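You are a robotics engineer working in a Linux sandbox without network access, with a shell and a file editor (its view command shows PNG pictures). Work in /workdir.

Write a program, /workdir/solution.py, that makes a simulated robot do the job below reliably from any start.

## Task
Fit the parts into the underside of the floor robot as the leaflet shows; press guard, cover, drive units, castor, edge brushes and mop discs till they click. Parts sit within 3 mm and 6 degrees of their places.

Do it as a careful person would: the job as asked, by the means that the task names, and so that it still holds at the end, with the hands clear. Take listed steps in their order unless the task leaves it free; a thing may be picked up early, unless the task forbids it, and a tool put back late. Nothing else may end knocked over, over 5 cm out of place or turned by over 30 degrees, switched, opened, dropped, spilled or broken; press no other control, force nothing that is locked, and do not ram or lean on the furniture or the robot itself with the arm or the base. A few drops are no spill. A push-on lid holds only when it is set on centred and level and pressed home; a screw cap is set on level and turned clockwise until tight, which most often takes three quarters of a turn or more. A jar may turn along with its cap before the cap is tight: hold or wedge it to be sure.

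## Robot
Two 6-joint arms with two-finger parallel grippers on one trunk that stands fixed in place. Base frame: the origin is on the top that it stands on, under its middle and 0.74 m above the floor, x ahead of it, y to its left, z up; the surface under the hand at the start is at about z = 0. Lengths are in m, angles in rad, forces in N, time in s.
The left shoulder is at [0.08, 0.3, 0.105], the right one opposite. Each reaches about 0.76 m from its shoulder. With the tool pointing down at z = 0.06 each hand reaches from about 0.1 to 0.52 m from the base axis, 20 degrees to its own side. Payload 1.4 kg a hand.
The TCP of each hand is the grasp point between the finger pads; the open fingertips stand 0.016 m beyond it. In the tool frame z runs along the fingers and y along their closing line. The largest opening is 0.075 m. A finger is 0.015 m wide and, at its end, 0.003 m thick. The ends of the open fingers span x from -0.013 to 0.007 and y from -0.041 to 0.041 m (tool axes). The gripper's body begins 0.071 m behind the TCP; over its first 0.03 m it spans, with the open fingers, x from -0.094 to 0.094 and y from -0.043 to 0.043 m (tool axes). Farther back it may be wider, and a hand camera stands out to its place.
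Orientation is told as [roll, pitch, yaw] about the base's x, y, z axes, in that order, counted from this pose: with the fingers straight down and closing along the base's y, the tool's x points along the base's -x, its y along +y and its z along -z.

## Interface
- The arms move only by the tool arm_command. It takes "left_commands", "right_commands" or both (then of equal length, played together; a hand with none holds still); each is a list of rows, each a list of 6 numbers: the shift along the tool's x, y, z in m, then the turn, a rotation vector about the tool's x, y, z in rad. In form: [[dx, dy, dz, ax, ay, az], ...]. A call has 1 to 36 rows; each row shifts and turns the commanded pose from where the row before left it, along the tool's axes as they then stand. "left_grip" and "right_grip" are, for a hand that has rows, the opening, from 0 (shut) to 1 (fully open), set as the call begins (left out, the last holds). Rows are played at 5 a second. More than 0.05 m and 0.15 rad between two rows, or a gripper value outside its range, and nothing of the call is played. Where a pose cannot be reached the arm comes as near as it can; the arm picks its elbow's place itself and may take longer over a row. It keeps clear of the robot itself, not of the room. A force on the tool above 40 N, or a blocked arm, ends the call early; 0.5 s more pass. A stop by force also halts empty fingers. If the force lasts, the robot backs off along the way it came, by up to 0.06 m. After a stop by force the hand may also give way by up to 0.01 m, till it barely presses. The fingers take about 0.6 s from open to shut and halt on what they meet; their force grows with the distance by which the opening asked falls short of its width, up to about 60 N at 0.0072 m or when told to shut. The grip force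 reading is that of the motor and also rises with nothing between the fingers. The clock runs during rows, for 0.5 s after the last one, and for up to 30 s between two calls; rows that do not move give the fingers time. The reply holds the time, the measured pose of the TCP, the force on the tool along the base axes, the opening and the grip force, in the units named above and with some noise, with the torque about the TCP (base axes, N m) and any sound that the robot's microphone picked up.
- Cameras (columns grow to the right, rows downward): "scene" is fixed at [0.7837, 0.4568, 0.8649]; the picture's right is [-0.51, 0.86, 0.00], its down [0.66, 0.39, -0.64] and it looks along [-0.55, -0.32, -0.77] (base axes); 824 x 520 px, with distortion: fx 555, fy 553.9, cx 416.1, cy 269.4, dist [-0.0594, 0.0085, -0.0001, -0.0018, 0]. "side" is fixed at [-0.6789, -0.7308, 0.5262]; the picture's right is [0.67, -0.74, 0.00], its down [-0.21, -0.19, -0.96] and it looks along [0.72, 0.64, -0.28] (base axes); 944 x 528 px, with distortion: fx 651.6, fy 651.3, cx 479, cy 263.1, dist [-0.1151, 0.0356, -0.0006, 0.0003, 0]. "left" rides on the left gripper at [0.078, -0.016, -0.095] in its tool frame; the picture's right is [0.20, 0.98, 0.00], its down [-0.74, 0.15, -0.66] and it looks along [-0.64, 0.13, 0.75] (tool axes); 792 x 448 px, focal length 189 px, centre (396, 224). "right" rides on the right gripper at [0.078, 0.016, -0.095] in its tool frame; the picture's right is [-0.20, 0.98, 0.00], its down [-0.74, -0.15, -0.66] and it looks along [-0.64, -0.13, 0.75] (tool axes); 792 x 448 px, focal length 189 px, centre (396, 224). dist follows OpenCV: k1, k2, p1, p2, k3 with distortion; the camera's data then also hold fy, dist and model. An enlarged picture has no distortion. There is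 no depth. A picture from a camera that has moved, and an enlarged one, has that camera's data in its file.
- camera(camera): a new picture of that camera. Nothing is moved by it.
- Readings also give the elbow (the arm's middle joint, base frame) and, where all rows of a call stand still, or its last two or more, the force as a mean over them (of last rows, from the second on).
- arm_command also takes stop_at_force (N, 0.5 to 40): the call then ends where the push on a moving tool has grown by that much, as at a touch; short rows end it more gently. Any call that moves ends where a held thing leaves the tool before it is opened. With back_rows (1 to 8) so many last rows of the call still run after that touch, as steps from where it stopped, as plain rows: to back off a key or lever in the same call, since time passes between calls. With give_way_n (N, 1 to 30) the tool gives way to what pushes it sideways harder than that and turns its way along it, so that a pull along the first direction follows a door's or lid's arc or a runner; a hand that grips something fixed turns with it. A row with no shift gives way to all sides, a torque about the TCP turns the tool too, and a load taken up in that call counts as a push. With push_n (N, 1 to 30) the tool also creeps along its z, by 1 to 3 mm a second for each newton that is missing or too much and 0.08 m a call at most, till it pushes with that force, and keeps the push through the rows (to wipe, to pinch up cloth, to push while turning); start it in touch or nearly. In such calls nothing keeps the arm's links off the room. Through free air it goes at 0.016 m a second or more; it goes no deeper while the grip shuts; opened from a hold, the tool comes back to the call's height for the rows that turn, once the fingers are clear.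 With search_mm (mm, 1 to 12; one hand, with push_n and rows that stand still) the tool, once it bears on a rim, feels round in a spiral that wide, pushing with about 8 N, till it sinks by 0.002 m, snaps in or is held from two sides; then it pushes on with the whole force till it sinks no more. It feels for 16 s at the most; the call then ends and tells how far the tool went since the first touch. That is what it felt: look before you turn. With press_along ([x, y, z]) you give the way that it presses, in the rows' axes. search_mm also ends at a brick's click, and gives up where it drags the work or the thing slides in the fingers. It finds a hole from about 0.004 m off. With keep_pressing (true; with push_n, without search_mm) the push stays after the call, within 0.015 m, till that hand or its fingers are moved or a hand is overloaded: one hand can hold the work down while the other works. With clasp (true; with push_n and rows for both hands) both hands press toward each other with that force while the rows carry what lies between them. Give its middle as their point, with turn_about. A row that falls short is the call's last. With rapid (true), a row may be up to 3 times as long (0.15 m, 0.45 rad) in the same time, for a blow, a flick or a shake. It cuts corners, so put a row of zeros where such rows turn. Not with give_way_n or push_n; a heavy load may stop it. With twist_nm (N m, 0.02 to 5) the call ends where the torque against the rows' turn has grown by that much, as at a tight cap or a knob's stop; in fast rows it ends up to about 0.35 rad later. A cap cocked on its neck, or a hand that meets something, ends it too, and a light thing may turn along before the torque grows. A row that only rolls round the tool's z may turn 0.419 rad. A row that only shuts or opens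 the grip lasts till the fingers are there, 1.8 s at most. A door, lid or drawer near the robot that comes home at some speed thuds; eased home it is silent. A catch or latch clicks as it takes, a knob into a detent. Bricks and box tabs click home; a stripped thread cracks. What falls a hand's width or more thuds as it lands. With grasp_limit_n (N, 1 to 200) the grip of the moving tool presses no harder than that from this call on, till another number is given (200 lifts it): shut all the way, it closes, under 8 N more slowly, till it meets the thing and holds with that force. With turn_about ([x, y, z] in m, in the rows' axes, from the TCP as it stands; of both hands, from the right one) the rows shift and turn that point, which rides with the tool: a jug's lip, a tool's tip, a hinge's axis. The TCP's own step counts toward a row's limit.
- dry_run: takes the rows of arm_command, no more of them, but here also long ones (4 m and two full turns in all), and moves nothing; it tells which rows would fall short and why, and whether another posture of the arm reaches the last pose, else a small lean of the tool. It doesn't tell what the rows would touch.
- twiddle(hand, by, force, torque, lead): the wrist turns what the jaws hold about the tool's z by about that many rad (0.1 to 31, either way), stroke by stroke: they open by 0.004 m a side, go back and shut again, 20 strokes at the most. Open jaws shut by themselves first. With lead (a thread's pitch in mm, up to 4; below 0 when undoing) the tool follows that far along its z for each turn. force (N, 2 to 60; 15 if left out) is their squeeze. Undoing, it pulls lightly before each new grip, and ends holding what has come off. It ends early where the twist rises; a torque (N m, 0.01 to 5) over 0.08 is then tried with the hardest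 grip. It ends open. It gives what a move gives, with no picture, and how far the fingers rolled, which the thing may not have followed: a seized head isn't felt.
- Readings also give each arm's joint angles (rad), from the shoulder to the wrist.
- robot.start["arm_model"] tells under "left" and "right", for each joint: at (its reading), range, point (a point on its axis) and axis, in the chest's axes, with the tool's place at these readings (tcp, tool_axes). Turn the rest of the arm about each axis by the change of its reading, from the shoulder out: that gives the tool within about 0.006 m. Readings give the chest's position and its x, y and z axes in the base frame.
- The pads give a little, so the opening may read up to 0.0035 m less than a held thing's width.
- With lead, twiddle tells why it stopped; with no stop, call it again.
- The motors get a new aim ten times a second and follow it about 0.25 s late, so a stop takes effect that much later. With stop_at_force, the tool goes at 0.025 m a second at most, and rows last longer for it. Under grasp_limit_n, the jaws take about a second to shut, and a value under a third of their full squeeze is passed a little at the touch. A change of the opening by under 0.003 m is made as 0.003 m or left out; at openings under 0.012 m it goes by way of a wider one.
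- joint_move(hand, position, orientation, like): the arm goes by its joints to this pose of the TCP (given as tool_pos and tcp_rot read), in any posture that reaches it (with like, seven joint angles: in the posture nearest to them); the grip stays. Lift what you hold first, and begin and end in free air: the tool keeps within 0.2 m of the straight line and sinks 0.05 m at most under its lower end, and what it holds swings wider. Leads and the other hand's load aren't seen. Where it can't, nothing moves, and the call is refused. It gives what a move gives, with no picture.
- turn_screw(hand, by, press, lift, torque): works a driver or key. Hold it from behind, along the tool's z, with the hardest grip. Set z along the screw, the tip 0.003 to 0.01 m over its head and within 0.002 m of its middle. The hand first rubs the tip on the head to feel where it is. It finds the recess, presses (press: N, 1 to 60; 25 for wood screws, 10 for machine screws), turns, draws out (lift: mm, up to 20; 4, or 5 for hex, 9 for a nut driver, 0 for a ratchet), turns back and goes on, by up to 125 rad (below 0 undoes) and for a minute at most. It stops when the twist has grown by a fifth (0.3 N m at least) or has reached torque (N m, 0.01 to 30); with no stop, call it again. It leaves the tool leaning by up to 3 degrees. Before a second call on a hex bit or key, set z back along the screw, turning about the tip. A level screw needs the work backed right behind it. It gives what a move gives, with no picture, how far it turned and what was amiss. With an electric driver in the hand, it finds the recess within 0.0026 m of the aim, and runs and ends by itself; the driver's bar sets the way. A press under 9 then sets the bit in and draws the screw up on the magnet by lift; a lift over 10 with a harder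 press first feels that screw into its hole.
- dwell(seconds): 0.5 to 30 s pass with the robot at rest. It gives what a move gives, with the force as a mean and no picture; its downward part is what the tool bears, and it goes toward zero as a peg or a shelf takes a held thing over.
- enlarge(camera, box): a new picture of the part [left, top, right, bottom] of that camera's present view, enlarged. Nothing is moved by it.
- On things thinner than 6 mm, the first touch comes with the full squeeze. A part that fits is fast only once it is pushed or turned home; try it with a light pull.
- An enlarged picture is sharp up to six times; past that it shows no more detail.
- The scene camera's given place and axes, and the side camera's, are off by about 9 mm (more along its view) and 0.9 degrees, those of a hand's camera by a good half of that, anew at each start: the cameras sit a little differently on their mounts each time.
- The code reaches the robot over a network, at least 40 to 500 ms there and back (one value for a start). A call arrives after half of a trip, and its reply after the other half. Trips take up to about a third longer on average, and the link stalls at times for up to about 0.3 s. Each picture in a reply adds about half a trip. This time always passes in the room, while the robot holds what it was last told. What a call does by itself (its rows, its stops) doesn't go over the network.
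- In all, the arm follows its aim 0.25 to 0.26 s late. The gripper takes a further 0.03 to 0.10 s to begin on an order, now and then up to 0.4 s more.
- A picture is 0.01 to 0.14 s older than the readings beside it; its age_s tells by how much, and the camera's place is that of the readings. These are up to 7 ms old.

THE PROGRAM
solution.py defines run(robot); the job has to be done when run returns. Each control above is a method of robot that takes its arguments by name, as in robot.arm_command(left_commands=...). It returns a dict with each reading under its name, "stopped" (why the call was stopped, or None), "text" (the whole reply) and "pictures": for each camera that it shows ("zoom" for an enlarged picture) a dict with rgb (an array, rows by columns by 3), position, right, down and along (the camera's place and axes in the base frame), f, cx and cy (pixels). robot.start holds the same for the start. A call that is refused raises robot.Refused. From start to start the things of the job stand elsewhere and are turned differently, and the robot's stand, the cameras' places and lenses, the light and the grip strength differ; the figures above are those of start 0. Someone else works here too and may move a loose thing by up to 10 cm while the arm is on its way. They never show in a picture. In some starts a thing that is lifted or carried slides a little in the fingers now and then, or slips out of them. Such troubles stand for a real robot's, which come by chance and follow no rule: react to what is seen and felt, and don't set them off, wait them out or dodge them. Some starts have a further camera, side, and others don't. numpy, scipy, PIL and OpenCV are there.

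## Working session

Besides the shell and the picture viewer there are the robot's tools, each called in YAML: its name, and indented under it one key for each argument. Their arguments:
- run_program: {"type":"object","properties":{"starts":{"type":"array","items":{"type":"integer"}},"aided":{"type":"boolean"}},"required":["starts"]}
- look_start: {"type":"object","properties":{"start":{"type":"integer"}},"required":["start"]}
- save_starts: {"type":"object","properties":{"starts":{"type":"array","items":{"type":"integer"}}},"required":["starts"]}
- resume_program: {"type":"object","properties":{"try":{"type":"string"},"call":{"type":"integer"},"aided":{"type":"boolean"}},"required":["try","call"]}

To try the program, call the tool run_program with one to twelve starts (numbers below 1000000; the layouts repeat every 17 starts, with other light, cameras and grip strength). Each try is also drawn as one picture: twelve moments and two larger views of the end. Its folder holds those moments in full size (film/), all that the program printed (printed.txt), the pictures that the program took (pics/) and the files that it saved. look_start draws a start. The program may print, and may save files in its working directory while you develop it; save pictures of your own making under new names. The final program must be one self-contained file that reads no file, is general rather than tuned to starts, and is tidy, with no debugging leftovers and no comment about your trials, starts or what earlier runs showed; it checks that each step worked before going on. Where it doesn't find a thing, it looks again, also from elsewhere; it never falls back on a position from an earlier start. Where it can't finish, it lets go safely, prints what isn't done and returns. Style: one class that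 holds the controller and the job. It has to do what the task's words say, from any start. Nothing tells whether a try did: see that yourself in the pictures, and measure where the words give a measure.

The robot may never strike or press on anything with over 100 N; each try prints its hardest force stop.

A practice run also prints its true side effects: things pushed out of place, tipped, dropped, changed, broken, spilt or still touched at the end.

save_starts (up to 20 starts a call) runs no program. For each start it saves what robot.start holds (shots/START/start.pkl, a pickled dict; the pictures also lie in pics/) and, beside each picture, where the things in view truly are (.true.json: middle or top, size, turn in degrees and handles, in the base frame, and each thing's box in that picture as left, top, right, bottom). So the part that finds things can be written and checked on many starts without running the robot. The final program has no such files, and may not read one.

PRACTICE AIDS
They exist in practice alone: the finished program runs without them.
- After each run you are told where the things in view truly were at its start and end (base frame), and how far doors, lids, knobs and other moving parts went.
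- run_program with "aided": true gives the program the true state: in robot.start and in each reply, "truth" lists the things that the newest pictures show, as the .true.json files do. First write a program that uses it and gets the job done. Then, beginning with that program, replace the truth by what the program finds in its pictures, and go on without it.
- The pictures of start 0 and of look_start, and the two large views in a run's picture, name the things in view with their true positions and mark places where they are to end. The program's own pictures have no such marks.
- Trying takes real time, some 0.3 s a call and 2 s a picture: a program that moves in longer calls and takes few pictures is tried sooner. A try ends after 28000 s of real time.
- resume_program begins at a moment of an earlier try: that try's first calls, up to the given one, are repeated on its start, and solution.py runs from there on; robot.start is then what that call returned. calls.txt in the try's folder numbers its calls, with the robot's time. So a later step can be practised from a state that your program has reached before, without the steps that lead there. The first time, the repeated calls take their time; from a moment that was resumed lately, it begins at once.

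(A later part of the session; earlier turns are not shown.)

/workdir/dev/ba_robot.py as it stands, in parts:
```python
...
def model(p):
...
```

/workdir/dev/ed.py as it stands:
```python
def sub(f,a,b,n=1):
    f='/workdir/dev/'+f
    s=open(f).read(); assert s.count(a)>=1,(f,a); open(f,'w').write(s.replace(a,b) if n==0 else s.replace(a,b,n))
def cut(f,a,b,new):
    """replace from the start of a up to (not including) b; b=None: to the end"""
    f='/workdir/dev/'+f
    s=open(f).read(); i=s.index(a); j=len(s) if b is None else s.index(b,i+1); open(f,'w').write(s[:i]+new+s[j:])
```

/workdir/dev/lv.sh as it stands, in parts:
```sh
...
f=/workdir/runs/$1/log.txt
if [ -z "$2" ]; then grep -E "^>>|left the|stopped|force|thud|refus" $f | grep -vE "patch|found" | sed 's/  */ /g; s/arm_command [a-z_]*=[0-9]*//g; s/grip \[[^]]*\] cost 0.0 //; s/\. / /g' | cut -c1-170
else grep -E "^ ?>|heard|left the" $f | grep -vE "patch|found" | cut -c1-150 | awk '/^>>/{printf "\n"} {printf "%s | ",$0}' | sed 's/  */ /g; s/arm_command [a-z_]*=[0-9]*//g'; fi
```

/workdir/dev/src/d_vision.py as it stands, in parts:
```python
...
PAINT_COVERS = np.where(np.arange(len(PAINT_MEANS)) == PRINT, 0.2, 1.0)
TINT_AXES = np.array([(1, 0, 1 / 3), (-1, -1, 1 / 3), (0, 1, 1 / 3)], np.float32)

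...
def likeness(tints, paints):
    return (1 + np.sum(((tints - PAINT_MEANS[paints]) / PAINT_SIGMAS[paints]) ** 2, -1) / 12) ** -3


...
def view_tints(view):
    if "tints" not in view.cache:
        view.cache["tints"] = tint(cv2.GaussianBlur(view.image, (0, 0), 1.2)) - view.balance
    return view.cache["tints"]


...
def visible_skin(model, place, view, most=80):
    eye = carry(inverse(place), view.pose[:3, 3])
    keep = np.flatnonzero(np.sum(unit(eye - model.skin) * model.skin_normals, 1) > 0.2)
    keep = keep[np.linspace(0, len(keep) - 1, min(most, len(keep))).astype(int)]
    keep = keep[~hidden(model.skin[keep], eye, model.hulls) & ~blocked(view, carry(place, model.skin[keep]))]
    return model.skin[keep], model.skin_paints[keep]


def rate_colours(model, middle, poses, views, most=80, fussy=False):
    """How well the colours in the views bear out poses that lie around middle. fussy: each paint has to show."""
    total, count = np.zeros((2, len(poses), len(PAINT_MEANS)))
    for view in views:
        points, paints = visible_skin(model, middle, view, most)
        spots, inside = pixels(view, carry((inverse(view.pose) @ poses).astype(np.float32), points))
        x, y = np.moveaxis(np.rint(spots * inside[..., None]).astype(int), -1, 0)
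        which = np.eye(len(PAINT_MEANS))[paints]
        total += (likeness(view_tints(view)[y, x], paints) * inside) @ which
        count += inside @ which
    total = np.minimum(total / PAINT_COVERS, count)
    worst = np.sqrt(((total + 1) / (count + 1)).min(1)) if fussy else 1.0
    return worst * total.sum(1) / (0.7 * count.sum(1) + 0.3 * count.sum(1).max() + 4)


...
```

```bash
cd /workdir/dev; cat ../tmp/reg_a1.txt ../tmp/reg_a2.txt; cat > e.py <<'EOF'
from ed import *
sub('src/d_vision.py','''TINT_AXES =''','''SIDE_SHADE = np.array([-0.03, -0.03, -0.35], np.float32)
TINT_AXES =''')
sub('src/d_vision.py','''    return model.skin[keep], model.skin_paints[keep]
''','''    steepness = np.clip(1 - model.skin_normals[keep] @ place[2, :3], 0, 1).astype(np.float32)
    return model.skin[keep], model.skin_paints[keep], np.outer(steepness, SIDE_SHADE)
''')
sub('src/d_vision.py','points, paints = visible_skin','points, paints, shades = visible_skin')
sub('src/d_vision.py','likeness(view_tints(view)[y, x], paints)','likeness(view_tints(view)[y, x] - shades, paints)')
EOF
python e.py; grep -n visible_skin *.py src/*.py; (timeout 500 python regress.py '039_start27[2-5]' > ../tmp/reg_b1.txt &) ; timeout 500 python regress.py '039_start27[7-9]' '039_start280' > ../tmp/reg_b2.txt; sleep 30; cat ../tmp/reg_b1.txt ../tmp/reg_b2.txt
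```

```text
272 t127 p10 57 77 67 72 71 54 72 64 72 74 60 63 68 [(0.42, 'drive uni', False), (0.42, 'drive uni', False)]
273 t142 p9 43 75 68 79 65 drive unit:MISS 35 70 72 75 70 73 70 [(0.43, 'castor', False), (0.42, 'battery c', False)]
274 t123 p8 48 73 62 64 65 62 46 67 70 71 68 65 76 [(0.46, 'castor', False), (0.44, 'battery c', False)]
277 t143 p10 53 74 70 63 68 73 68 66 73 73 70 69 76 [(0.48, 'castor', False), (0.37, 'castor', False)]
278 t123 p10 52 76 65 72 61 70 68 70 68 77 72 70 65 [(0.32, 'drive uni', False), (0.29, 'battery c', False)]
279 t119 p8 48 74 72 75 68 drive unit:MISS 70 62 72 73 69 68 78 [(0.37, 'drive uni', True), (0.36, 'drive uni', False)]
280 t117 p10 46 65 65 73 67 70 70 67 72 67 68 73 72 [(0.52, 'castor', False), (0.39, 'drive uni', False)]
e.py:8:sub('src/d_vision.py','points, paints = visible_skin','points, paints, shades = visible_skin')
paints.py:21:            pts,pa=visible_skin(k.model,f.pose,v,400); sp,ins=pixels(v,carry(inverse(v.pose)@f.pose,pts)); x,y=np.rint(sp[ins]).astype(int).T
src/d_vision.py:157:def visible_skin(model, place, view, most=80):
src/d_vision.py:170:        points, paints, shades = visible_skin(model, middle, view, most)
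272 t103 p10 58 80 67 69 74 68 70 68 73 74 62 62 68 [(0.38, 'drive uni', False), (0.37, 'drive uni', False)]
273 t138 p9 38 76 70 75 70 drive unit:MISS 35 78 76 74 71 74 70 [(0.4, 'battery c', False), (0.38, 'battery c', False)]
274 t109 p8 46 77 63 64 66 73 38 69 72 72 70 66 78 [(0.43, 'battery c', False), (0.41, 'castor', False)]
275 t120 p10 49 77 71 61 57 67 74 72 71 68 69 72 73 [(0.4, 'castor', False), (0.38, 'battery c', False)]
277 t135 p10 51 74 72 58 71 79 60 66 77 75 70 68 76 [(0.38, 'drive uni', False), (0.35, 'battery c', False)]
278 t136 p10 48 80 66 69 65 68 68 60 70 77 73 70 66 [(0.43, 'drive uni', False), (0.42, 'drive uni', False)]
279 t103 p8 46 77 74 71 75 drive unit:MISS 67 68 73 75 70 69 78 [(0.37, 'drive uni', True), (0.37, 'castor', False)]
280 t97 p10 45 79 68 73 76 72 66 71 74 67 69 78 76 [(0.35, 'castor', False), (0.31, 'drive uni', False)]
```

```bash
cd /workdir; for r in 273 279 275 276 278; do echo == $r; grep -E "^>>|left the" runs/039_start$r/log.txt | grep -E "drive|TROUBLE" | grep -v patch | sed 's/  */ /g; s/\. / /g; s/drive unit//; s/cost 0.0//' | cut -c1-130; done
```

```text
== 273
>> 135 found  [ 398 -342 10.] 1 0.65
>> 135 found  [354 168 17.] 16 0.57
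>> 343  right grip [ -0 2 1 -10 -0 0.]  total 1.1 from [ 398 -342 12.] tilt 0 to seat
>> 385  left grip [ -0 3 1 -20 -0 0.]  total 1.5 from [354 170 16.] tilt 15 to seat
>> 392 TROUBLE the  is not where it was
>> 554 found  [ 486 -541 10.] 66 0.75
>> 554  right grip [ 6 0 -3 31 31 86.] cost 0.4 total 4.1 from [ 486 -541 14.] tilt 66 to [ 360 -480 12.] tilt 0
>> 577  right grip [ -0 3 1 -20 -0 0.]  total 1.4 from [ 360 -480 12.] tilt 0 to seat
>> 668 TROUBLE the castor is not where it was
== 279
>> 152 found  [ 431 -440 26.] 90 0.68
>> 152 found  [ 240 -288 13.] 5 0.57
>> 336  right grip [ 7 0 -4 35 35 85.] cost 0.4 total 4.4 from [ 431 -440 26.] tilt 90 to [240 -80 12.] tilt 0
>> 361  right grip [ -0 2 1 -10 -0 0.]  total 1.1 from [240 -80 12.] tilt 0 to seat
>> 411 TROUBLE the  cannot be brought to its place as it lies
>> 530 found  [ 499 -518 23.] 96 0.71
>> 530  right grip [-12 6 -7 -25 -93 -23.] cost 2.2 total 10.6 from [ 499 -518 24.] tilt 96 to [253 -63 26.] tilt 90
>> 549  left grip [ 7 0 -4 35 35 85.] cost 0.4 total 4.4 from [253 -63 26.] tilt 90 to [240 -40 12.] tilt 0
>> 556  left grip [ 7 0 -4 35 35 85.] cost 0.4 total 4.4 from [248 -74 26.] tilt 90 to [240 -40 12.] tilt 0
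>> 576  right grip [ -0 2 1 -10 -0 0.]  total 1.1 from [240 -40 12.] tilt 0 to seat
== 275
>> 138 found  [ 408 -190 23.] 90 0.64
>> 138 found  [430 -21 10.] 1 0.61
>> 331  right grip [ -0 3 1 -20 -0 0.]  total 1.7 from [430 -21 12.] tilt 0 to seat
>> 392  right grip [ -7 0 -4 -35 -35 85.] cost 0.4 total 4.4 from [ 408 -190 27.] tilt 90 to [210 -0 12.] tilt 0
>> 415 TROUBLE the fingers do not get around the 
>> 420  right grip [ 6 0 -3 31 31 86.] cost 0.4 total 4.4 from [ 407 -193 27.] tilt 89 to [240 -0 12.] tilt 0
>> 446  left grip [ -0 2 1 -10 -0 0.]  total 1.1 from [240 -0 12.] tilt 0 to seat
== 276
>> 126 found  [ 458 -165 25.] 84 0.6
>> 126 found  [425 -89 16.] 3 0.57
>> 318  right grip [ -0 2 1 -10 -0 0.]  total 1.3 from [425 -88 12.] tilt 0 to seat
>> 367  right grip [ -9 3 -6 -16 -89 -16.]  total 5.8 from [ 458 -165 27.] tilt 84 to [ 270 -226 26.] tilt 90
>> 390  left grip [ 7 0 -4 35 35 85.] cost 0.4 total 4.5 from [ 270 -226 26.] tilt 90 to [420 440 12.] tilt 0
>> 414  left grip [ -0 2 1 -10 -0 0.]  total 1.1 from [420 440 12.] tilt 0 to seat
>> 429 TROUBLE the left arm was stopped on its way
>> 442 found  [424 338 27.] 90 0.64
>> 442  left grip [ 10 0 -11 69 69 69.] cost 0.4 total 7.5 from [424 338 26.] tilt 90 to [283 383 26.] tilt 90
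>> 447  left grip [ 10 0 -11 69 69 69.] cost 0.4 total 7.5 from [388 384 26.] tilt 90 to [283 383 26.] tilt 90
>> 458 TROUBLE the fingers do not get around the 
>> 461  left grip [-10 0 -11 -69 -69 69.] cost 0.4 total 7.5 from [388 382 26.] tilt 90 to [420 426 26.] tilt 90
>> 474 TROUBLE the fingers do not get around the 
>> 478  left grip [ 9 0 -8 54 54 78.] cost 0.4 total 8.0 from [391 384 26.] tilt 90 to [353 347 26.] tilt 90
>> 499  left grip [ 7 0 -4 35 35 85.] cost 0.4 total 5.7 from [353 347 26.] tilt 90 to [420 440 12.] tilt 0
>> 527  left grip [ -0 5 1 -30 -0 0.]  total 2.4 from [420 440 12.] tilt 0 to seat
>> 587 TROUBLE the castor is not held as it should be
== 278
>> 133 found  [ 514 -151 17.] 97 0.67
>> 133 found  [452 -12 28.] 87 0.59
>> 341  left grip [ 9 -3 -6 116 -20 116.]  total 6.0 from [452 -12 27.] tilt 87 to [293 387 26.] tilt 90
>> 352 TROUBLE the  is not held as it should be
>> 370 found  [455 -15 19.] 88 0.73
>> 370  right grip [ 8 0 -5 39 39 84.] cost 0.4 total 7.1 from [ 514 -151 20.] tilt 97 to [ 270 -160 12.] tilt 0
>> 392  right grip [ -0 5 1 -30 -0 0.]  total 2.0 from [ 270 -160 12.] tilt 0 to seat
>> 439  left grip [-10 0 -11 -69 -69 69.] cost 0.4 total 11.7 from [455 -15 18.] tilt 88 to [263 427 26.] tilt 90
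>> 473 TROUBLE the fingers do not get around the 
>> 477  right grip [ -9 0 -14 -84 -84 59.] cost 0.4 total 6.7 from [454 -12 26.] tilt 89 to [253 -63 26.] tilt 90
>> 515  left grip [ 7 0 -4 35 35 85.] cost 0.4 total 4.4 from [253 -63 26.] tilt 90 to [240 400 12.] tilt 0
>> 542  left grip [ -0 2 1 -10 -0 0.]  total 1.1 from [240 400 12.] tilt 0 to seat
```

```bash
cd /workdir; for f in runs/03[3479]_start*/log.txt; do awk -v f=${f:5:12} '/confirm q/{ if ($3>0.38 && $7>0.65) printf "%s q%s c%s e%s n%s | ", f,$3,$5,$7,$11; } / found /{ if ($NF=="0.57" || 0) {s=$0; gsub(/ +/," ",s); printf "%s; ", substr(s,index(s,"found")+6)} }' $f | cut -c1-420; echo; done | grep -v '^$' | sed 's/_start/_/g' | head -60
```

```text
033_205 q0.56 c0.52 e0.79 n297 | brush roller [513. 187. 4.] 8 0.57; 033_205 q0.57 c0.54 e0.78 n296 | brush roller [533. 176. 4.] 5 0.57; 033_205 q0.59 c0.59 e0.77 n294 | 
033_206 q0.75 c0.70 e0.89 n126 | 033_206 q0.83 c0.79 e0.93 n72 | 033_206 q0.56 c0.63 e0.71 n276 | dust box [ 342. -235. 10.] 4 0.57; brush roller [452. 246. 9.] 2 0.57; 
033_208 q0.80 c0.72 e0.94 n106 | 033_208 q0.53 c0.56 e0.71 n260 | brush roller [442. 370. 12.] 1 0.57; 
033_209 q0.46 c0.48 e0.67 n281 | brush roller [465. 46. 9.] 3 0.57; 
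033_212 q0.50 c0.43 e0.76 n284 | brush roller [476. 171. 6.] 1 0.57; 
033_214 q0.55 c0.63 e0.69 n269 | brush roller [454. 34. 9.] 6 0.57; 
033_215 q0.75 c0.68 e0.91 n109 | 033_215 q0.63 c0.60 e0.82 n286 | 
033_216 q0.56 c0.63 e0.70 n280 | castor [ 474. -553. 22.] 92 0.57; brush roller [494. 85. 9.] 1 0.57; 
033_217 q0.56 c0.62 e0.71 n268 | brush roller [487. 532. 12.] 3 0.57; 
brush roller [430. 442. 13.] 1 0.57; 033_218 q0.57 c0.56 e0.76 n296 | brush roller [457. 384. 13.] 1 0.57; 
033_219 q0.58 c0.58 e0.75 n242 | 
033_220 q0.56 c0.53 e0.77 n281 | brush roller [491. 103. 9.] 18 0.57; 
034_221 q0.75 c0.72 e0.88 n181 | 034_221 q0.56 c0.60 e0.73 n267 | 034_221 q0.74 c0.69 e0.89 n149 | brush roller [462. 432. 11.] 1 0.57; 
034_223 q0.63 c0.66 e0.78 n285 | 034_223 q0.57 c0.56 e0.76 n296 | brush roller [462. 224. 11.] 0 0.57; 
034_225 q0.51 c0.47 e0.75 n222 | 034_225 q0.58 c0.57 e0.76 n256 | dust box [ 317. -115. 9.] 1 0.57; castor [ 43. -303. 18.] 93 0.57; battery [293. 316. 12.] 2 0.57; 
034_227 q0.59 c0.63 e0.75 n265 | 
034_228 q0.45 c0.43 e0.69 n40 | 034_228 q0.57 c0.59 e0.74 n269 | brush roller [461. 107. 12.] 1 0.57; drive unit [ 220. -195. 18.] 2 0.57; 
034_229 q0.55 c0.52 e0.76 n284 | brush roller [485. 168. 7.] 1 0.57; 
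034_230 q0.55 c0.53 e0.75 n267 | battery cover [168. 399. 13.] 3 0.57; brush roller [500. 512. 12.] 1 0.57; 
034_232 q0.60 c0.57 e0.80 n286 | 
034_233 q0.55 c0.57 e0.73 n294 | brush roller [480. 102. 10.] 1 0.57; 
034_234 q0.56 c0.55 e0.76 n293 | brush roller [481. 526. 10.] 0 0.57; 
034_237 q0.74 c0.75 e0.86 n137 | 034_237 q0.63 c0.67 e0.77 n268 | 
037_240 q0.78 c0.77 e0.89 n109 | 037_240 q0.57 c0.59 e0.74 n276 | brush roller [459. 259. 9.] 1 0.57; 
037_247 q0.60 c0.68 e0.73 n292 | 
037_250 q0.53 c0.55 e0.71 n294 | brush roller [482. 97. 10.] 1 0.57; 037_250 q0.40 c0.35 e0.67 n260 | brush roller [ 95. 193. 11.] 8 0.57; 037_250 q0.42 c0.35 e0.70 n266 | brush roller [ 91. 193. 7.] 11 0.57; 
037_251 q0.58 c0.60 e0.75 n269 | 
037_252 q0.59 c0.57 e0.77 n261 | 
037_253 q0.55 c0.58 e0.72 n238 | brush roller [443. 436. 11.] 1 0.57; 
037_254 q0.69 c0.73 e0.80 n302 | 
037_256 q0.41 c0.34 e0.71 n149 | 037_256 q0.59 c0.58 e0.77 n278 | drive unit [353. 156. 15.] 17 0.57; 
037_257 q0.76 c0.81 e0.84 n148 | 037_257 q0.50 c0.50 e0.71 n281 | brush roller [457. 243. 9.] 3 0.57; 
037_261 q0.55 c0.55 e0.74 n281 | brush roller [506. 523. 11.] 8 0.57; 037_261 q0.77 c0.77 e0.88 n148 | 
037_263 q0.55 c0.49 e0.79 n281 | brush roller [492. 169. 6.] 1 0.57; 
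037_271 q0.55 c0.41 e0.86 n136 | 037_271 q0.63 c0.60 e0.81 n294 | 037_271 q0.66 c0.62 e0.83 n129 | castor [ 349. -541. 26.] 90 0.57; 
039_272 q0.81 c0.76 e0.92 n111 | 039_272 q0.56 c0.50 e0.78 n273 | brush roller [459. 440. 10.] 1 0.57; 039_272 q0.80 c0.81 e0.88 n159 | 
039_273 q0.76 c0.69 e0.91 n158 | 039_273 q0.41 c0.31 e0.72 n149 | 039_273 q0.59 c0.58 e0.77 n295 | drive unit [354. 168. 17.] 16 0.57; 
039_274 q0.55 c0.57 e0.73 n278 | 039_274 q0.75 c0.86 e0.81 n145 | brush roller [455. 249. 9.] 1 0.57; 
039_275 q0.59 c0.67 e0.72 n297 | 
039_276 q0.74 c0.63 e0.94 n107 | drive unit [425. -89. 16.] 3 0.57; 
039_277 q0.50 c0.46 e0.74 n286 | brush roller [473. 45. 8.] 1 0.57; 
039_278 q0.63 c0.67 e0.76 n279 | 039_278 q0.73 c0.76 e0.84 n96 | 
039_279 q0.42 c0.35 e0.72 n42 | 039_279 q0.55 c0.59 e0.71 n280 | brush roller [470. 91. 12.] 2 0.57; drive unit [ 240. -288. 13.] 5 0.57; 039_279 q0.69 c0.63 e0.86 n51 | 
039_280 q0.73 c0.66 e0.91 n145 | 039_280 q0.59 c0.60 e0.76 n298 | 039_280 q0.41 c0.39 e0.66 n71 | battery cover [ 264. -143. 71.] 4 0.57; 039_280 q0.57 c0.61 e0.73 n138 | battery cover [ 53. 364. 2.] 13 0.57; 039_280 q0.50 c0.56 e0.67 n59 | battery cover [441. -84. 66.] 15 0.57; 039_280 q0.56 c0.63 e0.70 n109 | battery cover [ 269. -148. 84.] 4 0.57; 039_280 q0.51 c0.56 e0.68 n53 | 
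039_281 q0.50 c0.50 e0.71 n308 | brush roller [497. 514. 12.] 2 0.57; 
039_282 q0.54 c0.60 e0.70 n287 | brush roller [454. 34. 9.] 0 0.57; 
039_283 q0.60 c0.61 e0.77 n303 | 
```

```bash
cd /workdir; ls dev dev/src; wc -l dev/src/*
```

```text
dev:
__pycache__
aid.py
ba_finger.py
ba_joint.py
ba_parts.py
ba_robot.py
ba_robot2.py
build.py
chk.py
e.py
ed.py
fitfix.py
kin.py
kinerr.py
lib.py
lv.sh
mont.py
paints.py
plantest.py
qstat.py
regress.py
resid.py
seated.py
sides.py
slips.py
src
stat1.py
stat2.py
stat3.py
stat4.py
stub_full.py
surv.py
t.py
t2.py
t_label.py
t_roll.py
t_roll2.py
t_roll3.py
truth.py
vis0.py

dev/src:
a_geom.py
b_shapes.py
c_models.py
d_vision.py
e_arm.py
f_parts.py
g_control.py
h_look.py
i_search.py
j_plan.py
k_job.py
    92 dev/src/a_geom.py
   144 dev/src/b_shapes.py
   103 dev/src/c_models.py
   249 dev/src/d_vision.py
   199 dev/src/e_arm.py
   172 dev/src/f_parts.py
   260 dev/src/g_control.py
   157 dev/src/h_look.py
   138 dev/src/i_search.py
   150 dev/src/j_plan.py
   358 dev/src/k_job.py
  2022 total
```

```bash
cd /workdir; cat dev/src/k_job.py
```

```text
    # -------------------------------------------------------- parts in view

    def sight_part(self, arm, part, guesses, axes=np.eye(3), any_way=False):
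        """Looks at a part and fits its model, from one guess (a pose and its sigmas) after another."""
        kind, best = part.kind, Record(pose=None, merit=0.0, edge=0.0)
        for start, sigmas in guesses:
            margin = 2.5 * max(sigmas[:3]) + 6 * MM
            corners = kind.corners + margin * np.sign(kind.corners - kind.model.centre)
            view = self.covered(self.look(arm, carry(start, corners)), part)
            view.blockers.append((self.deck_model.hulls, self.deck))
            keep = np.eye(6)
            keep[3:, 3:] -= 0.99 * kind.round * np.outer(start[:3, 2], start[:3, 2])
            covariance = keep @ np.linalg.inv(framed(axes, sigmas)) @ keep.T
            fits = [locate(kind.model, start, covariance, [view], coarse=False, blur=2),
                    locate(kind.model, start, covariance, [view])]
            likeliest = max(fits, key=lambda found: found.merit).pose
            fits += [verify(kind.model, other, view) for other in look_alikes(kind, likeliest) if any_way]
            for found in fits:
                if found.edge > (0.56 if found.quality > SEEN else 0.88) and found.merit > 1.04 * best.merit:
                    best = found
            self.trace("part", view, kind.model, best if any(best is f for f in fits) else fits[1], start, [round(float(f.merit), 2) for f in fits])
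            if best.edge > 0.85:
                break
        return best.pose

    def sight_loose(self, arm, part, doubt):
        tilt = 0.07 if self.uneven(part.kind, part.pose) else 0.025
        sigmas = doubt * np.array([4 * MM, 4 * MM, 2.5 * MM, tilt, tilt, 0.08])
        guesses = [(part.pose, sigmas), (self.rested(part, 0.35), sigmas * [3, 3, 1, 1, 1, 3]),
                   (part.pose, 2.5 * sigmas)]
        place = self.sight_part(arm, part, guesses, any_way=doubt >= 1)
        if place is None:
            self.lose(part, "is not where it was")
        part.pose = place

    def sight_held(self, arm, or_else=()):
        """Measures how the held part sits in the fingers."""
        part, tool = arm.part, true_tool(arm, arm.q)
        part.pose = tool @ arm.held
        guesses = [(part.pose, [2 * MM, 0.6 * MM, 2.5 * MM, 0.02, 0.06, 0.02]),
                   *((tool @ held, [3 * MM, 1.5 * MM, 3 * MM, 0.12, 0.1, 0.12]) for held in or_else),
                   (part.pose, [6 * MM, MM, 6 * MM, 0.06, 0.25, 0.06])]
        place = self.sight_part(arm, part, guesses, tool[:3, :3]) if self.holds(arm) else None
        if place is None:
            raise RuntimeError(f"the {part.kind.name} is not held as it should be")
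        part.pose, arm.held = place, inverse(tool) @ place

    def deck_here(self, arm):
        """The floor robot's pose as this arm's camera sees it from where it is."""
        view = self.covered(self.look(arm, carry(self.deck, circle(0.14))))
        found = locate(self.deck_model, self.deck, np.diag([3 * MM] * 3 + [0.015] * 3) ** 2, [view])
        self.trace("deck", view, self.deck_model, found, self.deck)
        if found.edge < 0.6:
            raise RuntimeError("the floor robot is not where it was")
        return found.pose

    def lose(self, part, why):
        part.last, part.pose = part.pose, None
        raise RuntimeError(f"the {part.kind.name} {why}")

    # -------------------------------------------------------- carrying

    def way_down(self, arm, part, grip):
        """The opening that best passes between a part and its neighbours, and the height from which they are near."""
        tool, heights = part.pose @ grip.pose, np.linspace(0, HOVER, 10)
        q = solve(arm, pose(position=np.outer(heights, upward(tool))) @ tool)[0]
        centres = arm_balls(arm, q, grip.opening)[0][:, :2 * len(FINGER_BALLS)]
        gaps = np.min([distance(centres.reshape(-1, 3), body) for body in self.obstacles(without=part)], 0)
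        gaps = (gaps.reshape(len(q), -1) - np.tile(FINGER_BALLS[:, 3], 2)).min(1)
        leeway = (grip.opening - grip.width) / 2
        leeway = min(leeway, max(4 * MM, (leeway + gaps.min()) / 2))
        return grip.width + 2 * leeway, heights[gaps < 9 * MM].max(initial=0.0) + 5 * MM

    def pick(self, move):
        """Takes the part up, unless a close look shows that it lies otherwise than was planned for."""
        part, arm, grip = move.part, move.arm, move.grip
        part.pose = move.start
        rise = upward(part.pose @ grip.pose)
        tips = carry(part.pose @ grip.pose, FINGERTIPS)
        above = (carry(part.pose, part.kind.corners) @ rise).max() - (tips @ rise).min()
        opening, clear = self.way_down(arm, part, grip)
        close, leeway = min(above, 22 * MM) + 4 * MM, (opening - grip.width) / 2

        def poised(height):
            return shift(*height * rise) @ part.pose @ grip.pose

        self.take_over(arm)
        self.venture = arm, poised(0)
        self.travel(arm, solve(arm, poised(max(HOVER, above + 15 * MM, clear)))[0], opening)
        self.sight_loose(arm, part, 1.0)
        if norm(gap(move.start, part.pose, part.kind.model.centre) * [1, 1, 1, 0.05, 0.05, 0.05]) > 12 * MM:
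            return False
        if clear > close:
            self.reach(arm, poised(clear), tolerance=1.5 * MM, tries=3)
        for _ in range(4):
            self.reach(arm, poised(close), tolerance=min(1.5 * MM, leeway / 3))
            if arm.push > TOUCH:
                self.lift(arm, 15 * MM)
            self.sight_loose(arm, part, 0.4)
            if abs((inverse(true_tool(arm, arm.q)) @ poised(close))[1, 3]) < leeway / 3:
                break
        self.glide(arm, part.pose @ grip.pose)
        self.settle(arm, part.pose @ grip.pose, tolerance=1.5 * MM, tries=1)
        if gap(part.pose @ grip.pose, true_tool(arm, arm.q))[:3] @ rise > 6 * MM:
            self.lift(arm, 25 * MM)
            raise RuntimeError(f"the fingers do not get around the {part.kind.name}")
        self.settle(arm, part.pose @ grip.pose, tolerance=1.5 * MM, tries=2)
        self.set_grip(arm, 0.0, grasp_limit_n=SQUEEZE)
        off = inverse(part.pose @ grip.pose) @ true_tool(arm, arm.q)
        off = pose(rot(rotvec(off[:3, :3]) * Y_AXIS), off[:3, 3] * [1, 0, 1])
        arm.part, arm.width, arm.held = part, grip.width, inverse(grip.snug @ off)
        arm.origin, part.clicked, part.presses = part.pose, False, 0
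        if self.holds(arm):
            self.glide(arm, raised(true_tool(arm, arm.q), HOVER), lead=1.4)
        self.sight_held(arm, [inverse(grip.pose @ off)])
        return True

    def let_go(self, arm):
        if arm.push > TOUCH:
            self.relax(arm)
        arm.part.pose = true_tool(arm, arm.q) @ arm.held
        self.set_grip(arm, arm.opening + 9 * MM)
        arm.part = None
        self.lift(arm)

    def holds(self, arm):
        return arm.opening > arm.width - 5 * MM

    def set_down(self, arm, place):
        part = arm.part

        def height():
            feet = (carry(at, part.kind.corners)[:, 2].min() for at in (true_tool(arm, arm.q) @ arm.held, place))
            return np.subtract(*feet)

        self.venture = arm, place @ inverse(arm.held)
        self.travel(arm, solve(arm, raised(place, 25 * MM) @ inverse(arm.held))[0])
        with suppress(RuntimeError):
            self.sight_held(arm)
        if not self.holds(arm):
            raise RuntimeError(f"the {part.kind.name} has slipped out of the fingers")
        self.reach(arm, raised(place, 3 * MM) @ inverse(arm.held), tolerance=2 * MM, tries=3)
        if arm.push < TOUCH:
            self.dip(arm, height() + 3 * MM, carry(arm.held, part.kind.model.centre))
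        self.trace("set down at", round(height() / MM, 1))
        if height() > 8 * MM and place is not arm.origin:
            self.lift(arm)
            for other in self.parts:
                if other is not part and other.seat is None and norm((other.pose - place)[:2, 3]) < 0.18:
                    other.last, other.pose = other.pose, None
            raise RuntimeError(f"something lies where the {part.kind.name} was to be set down")
        self.let_go(arm)
        part.pose = place
        part.pose = self.rested(part, 0.6)

    # -------------------------------------------------------- fitting

    def align(self, arm, seat, height, tolerance=0.9 * MM):
        """Brings the held part to a height over its seat and returns the seat as seen from there."""
        kind = arm.part.kind
        weights = [1, 1, 0.4, 0.02, 0.02, 0 if kind.round else kind.model.radius]
        for attempt in range(4):
            self.sight_held(arm)
            seen = self.deck_here(arm) @ seat
            miss = gap(arm.part.pose, raised(seen, height))
            self.trace("miss", miss)
            if attempt == 3 or self.clicked or norm(miss * weights) < tolerance * (1 + 0.4 * attempt):
                return seen
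            self.reach(arm, raised(seen, height) @ inverse(arm.held),
                       tolerance=tolerance, pivot=arm.held[:3, 3], tries=4)

    def insert(self, arm, seat):
        """Lowers the held part into its seat as far as the fingers allow, and lets go."""
        part, kind = arm.part, arm.part.kind
        self.venture = arm, self.deck @ seat @ inverse(arm.held)
        self.travel(arm, solve(arm, raised(self.deck @ seat, kind.mouth + 22 * MM) @ inverse(arm.held))[0])
        self.clicked = False
        for aside in np.vstack([np.zeros((2, 3)), circle(1.3 * MM, sides=3)]):
            seen = self.align(arm, shift(*aside) @ seat, kind.mouth + 3 * MM)
            release = max(0.0, 2.5 * MM - carry(seat @ inverse(arm.held), FINGERTIPS)[:, 2].min())
            foot = arm.held[:3, 3]

            def height():
                return carry(true_tool(arm, arm.q), foot)[2] - seen[2, 3]

            def entered():
                return self.clicked or height() < max(kind.mouth - 4.5 * MM, release + 4.5 * MM)

            if not entered():
                self.dip(arm, height() - kind.mouth + 5.5 * MM, foot)
            self.trace("dipped", gap(raised(seen, kind.mouth), true_tool(arm, arm.q) @ arm.held))
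            if entered() or self.bear_down(arm, foot, (3, 6, 9), entered):
                self.glide(arm, raised(seen, release - MM) @ inverse(arm.held), 3 * MM)
                self.trace("down", gap(raised(seen, release), true_tool(arm, arm.q) @ arm.held))
                if self.clicked or height() < release + 7.5 * MM:
                    if kind.clicks and release < 2 * MM:
                        self.bear_down(arm, foot, PRESSES[:-2], lambda: self.clicked)
                    part.clicked = self.clicked
                    return self.let_go(arm)
            self.glide(arm, raised(seen, kind.mouth + 8 * MM) @ inverse(arm.held))
        raise RuntimeError(f"the {kind.name} does not go in")

    def press_home(self, part, seat):
        """Presses on the top of a part that lies in its seat with the fingertips."""
        kind = part.kind
        part.presses += 1
        arm, tool, tip = self.plan_press(part, seat)
        self.take_over(arm)
        self.travel(arm, solve(arm, raised(self.deck @ tool, 30 * MM))[0], kind.span)
        top = self.deck_here(arm) @ tool
        proud = max(0.0, carry(inverse(self.deck @ seat) @ part.pose, kind.model.corners)[:, 2].max() - kind.height)
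        self.reach(arm, raised(top, proud + 4 * MM), tolerance=1.2 * MM, pivot=tip)
        self.clicked = False
        self.dip(arm, proud + 6 * MM, tip)
        self.bear_down(arm, tip, PRESSES if kind.clicks else PRESSES[:2], lambda: self.clicked)
        part.clicked |= self.clicked
        self.lift(arm, 35 * MM)
        self.set_grip(arm, FULL_OPENING)
        return arm

    def check_seat(self, arm, part, seat):
        """Measures how a part lies in its seat and marks it as fitted if it is home."""
        kind = part.kind
        deck = self.deck_here(arm)
        place = self.sight_part(arm, part, [
            (raised(deck @ seat, height), [1.5 * MM, 1.5 * MM, 2 * MM + height / 3] + [0.02 + 4 * height] * 2 + [0.02])
            for height in (0.0, kind.mouth)])
        if place is None and not part.clicked:
            self.lose(part, "is not in its place")
        part.pose = self.deck @ (seat if place is None else inverse(deck) @ place)
        miss = gap(self.deck @ seat, part.pose, kind.model.centre)
        self.trace("seated", miss)
        in_place = norm(miss[:3]) < 2.3 * MM and norm(miss[3:5]) < 0.07
        if part.clicked or (in_place and (not kind.clicks or part.presses > 1)):
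            part.seat, part.pose = seat, self.deck @ seat

    def deliver(self, move, seats):
        """Brings the held part to a seat or a stand, planning anew if it is not held as was meant."""
        part, arm = move.part, move.arm
        grip = grip_of(inverse(arm.held), move.grip.width)
        slid = norm(gap(move.grip.pose, grip.pose, PINCH * Z_AXIS) * [1, 1, 1, 0.05, 0.05, 0.05])
        target = move.stand @ move.way
        if slid > 6 * MM or np.isinf(self.hold_costs(arm, target @ grip.pose[None], 0.01)[0]):
            grip.seats = move.grip.seats and slid < 15 * MM
            anew = self.best_move([part], seats, arm, [grip])
            if anew is None and move.seat is not None:
                raise RuntimeError(f"the {part.kind.name} is held askew")
            if anew is None:
                askew = target @ move.grip.snug @ arm.held
                feet = [carry(place, part.kind.corners)[:, 2].min() for place in (target, askew)]
                self.set_down(arm, raised(askew, feet[0] - feet[1]))
                part.last, part.pose = part.pose, None
                return
            move = anew
            self.trace("move", move)
        if move.seat is None:
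            self.set_down(arm, move.stand @ move.way)
        else:
            self.insert(arm, move.seat @ move.way)
            self.check_seat(arm, part, move.seat @ move.way)

    def advance(self, kind):
        """Takes the next step toward fitting a part of this kind."""
        loose = [part for part in self.parts if part.kind is kind and part.seat is None]
        taken = [part.seat[:3, 3] for part in self.parts if part.kind is kind and part.seat is not None]
        seats = [seat for seat in kind.seats if all(norm(seat[:3, 3] - spot) > MM for spot in taken)]
        for part, seat in product(loose, seats):
            relative = inverse(self.deck @ seat) @ part.pose
            way = spins(kind)[np.argmin(norm(gap(spins(kind), relative)[:, 3:]))]
            miss = gap(way, relative, kind.model.centre)
            sunk = miss[2] < kind.mouth - 2 * MM and norm(miss[:2]) < 3 * MM + 0.15 * (kind.mouth - miss[2])
            if sunk and norm(miss[3:]) < (0.25 if kind.clicks else 0.09) and part.presses < 2:
                return self.check_seat(self.press_home(part, seat @ way), part, seat @ way)
        for part in loose:
            part.pose = self.rested(part)
        move = self.best_move(loose, seats)
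        if move is None:
            self.lose(loose[0], "cannot be brought to its place as it lies")
        self.trace("move", move)
        if self.pick(move):
            self.deliver(move, seats)

    # -------------------------------------------------------- the job

    def free_hand(self, arm):
        """Puts back what the hand still holds and lifts the hand clear."""
        part = arm.part
        if part is not None:
            self.set_grip(arm, 0.0)
            part.pose = true_tool(arm, arm.q) @ arm.held
            if arm.opening > 8 * MM and norm(gap(part.pose, arm.origin)[:3]) > 8 * MM:
                arm.width = arm.opening
                if self.room(arm, arm.q, self.obstacles(arm, part)) < 8 * MM:
                    self.lift(arm, 30 * MM)
                self.set_down(arm, arm.origin)
            else:
                self.let_go(arm)
            part.last, part.pose = part.pose, None
        elif self.room(arm, arm.q, self.obstacles(arm)) < 10 * MM:
            self.lift(arm)

    def recover(self):
        """Frees the hands and makes sure of where the floor robot is."""
        for arm in self.arms:
            self.free_hand(arm)
        arm = min(self.arms, key=lambda arm: abs(self.deck[1, 3] - 0.3 * arm.side) + 0.2 * self.parked(arm))
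        try:
            self.view_from_elsewhere(arm, carry(self.deck, circle(0.11, sides=12)), 0.25, [])
            self.deck_here(arm)
        except RuntimeError:
            self.find_floor_robot()

    def fit_all(self, kind):
        troubled, self.mishaps = False, []
        for _ in range(10 + 20 * len(kind.seats)):
            if all(part.seat is not None for part in self.parts if part.kind is kind):
                return
            self.venture = None
            try:
                if troubled:
                    self.recover()
                troubled = False
                if any(part.pose is None for part in self.parts):
                    self.trace("checkpoint")
                    self.search()
                    self.trace("checkpoint")
                self.advance(kind)
            except RuntimeError as trouble:
                print(f"Trying again: {trouble}.")
                self.trace("TROUBLE", trouble)
                troubled = True
                if self.venture:
                    self.mishaps += [self.venture] * (1 + 2 * self.venture[0].adrift)
            self.trace("checkpoint")
        raise RuntimeError(f"the {kind.name} could not be fitted")

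    def withdraw(self):
        for arm in sorted(self.arms, key=lambda arm: -norm(arm.q - arm.rest)):
            for _ in range(2):
                with suppress(RuntimeError, self.robot.Refused):
                    self.free_hand(arm)
                    self.travel(arm, arm.rest)
                    break

    def run(self):
        try:
            self.prepare()
            for kind in self.kinds:
                self.fit_all(kind)
        except (RuntimeError, LookupError, self.robot.Refused) as trouble:
            print(f"Stopping: {trouble}.")
        self.withdraw()
        undone = [part.kind.name for part in self.parts if part.seat is None]
        print("Not fitted: " + ", ".join(undone) + "." if undone else "All parts are fitted.")

    def trace(self, *args):
        pass
```

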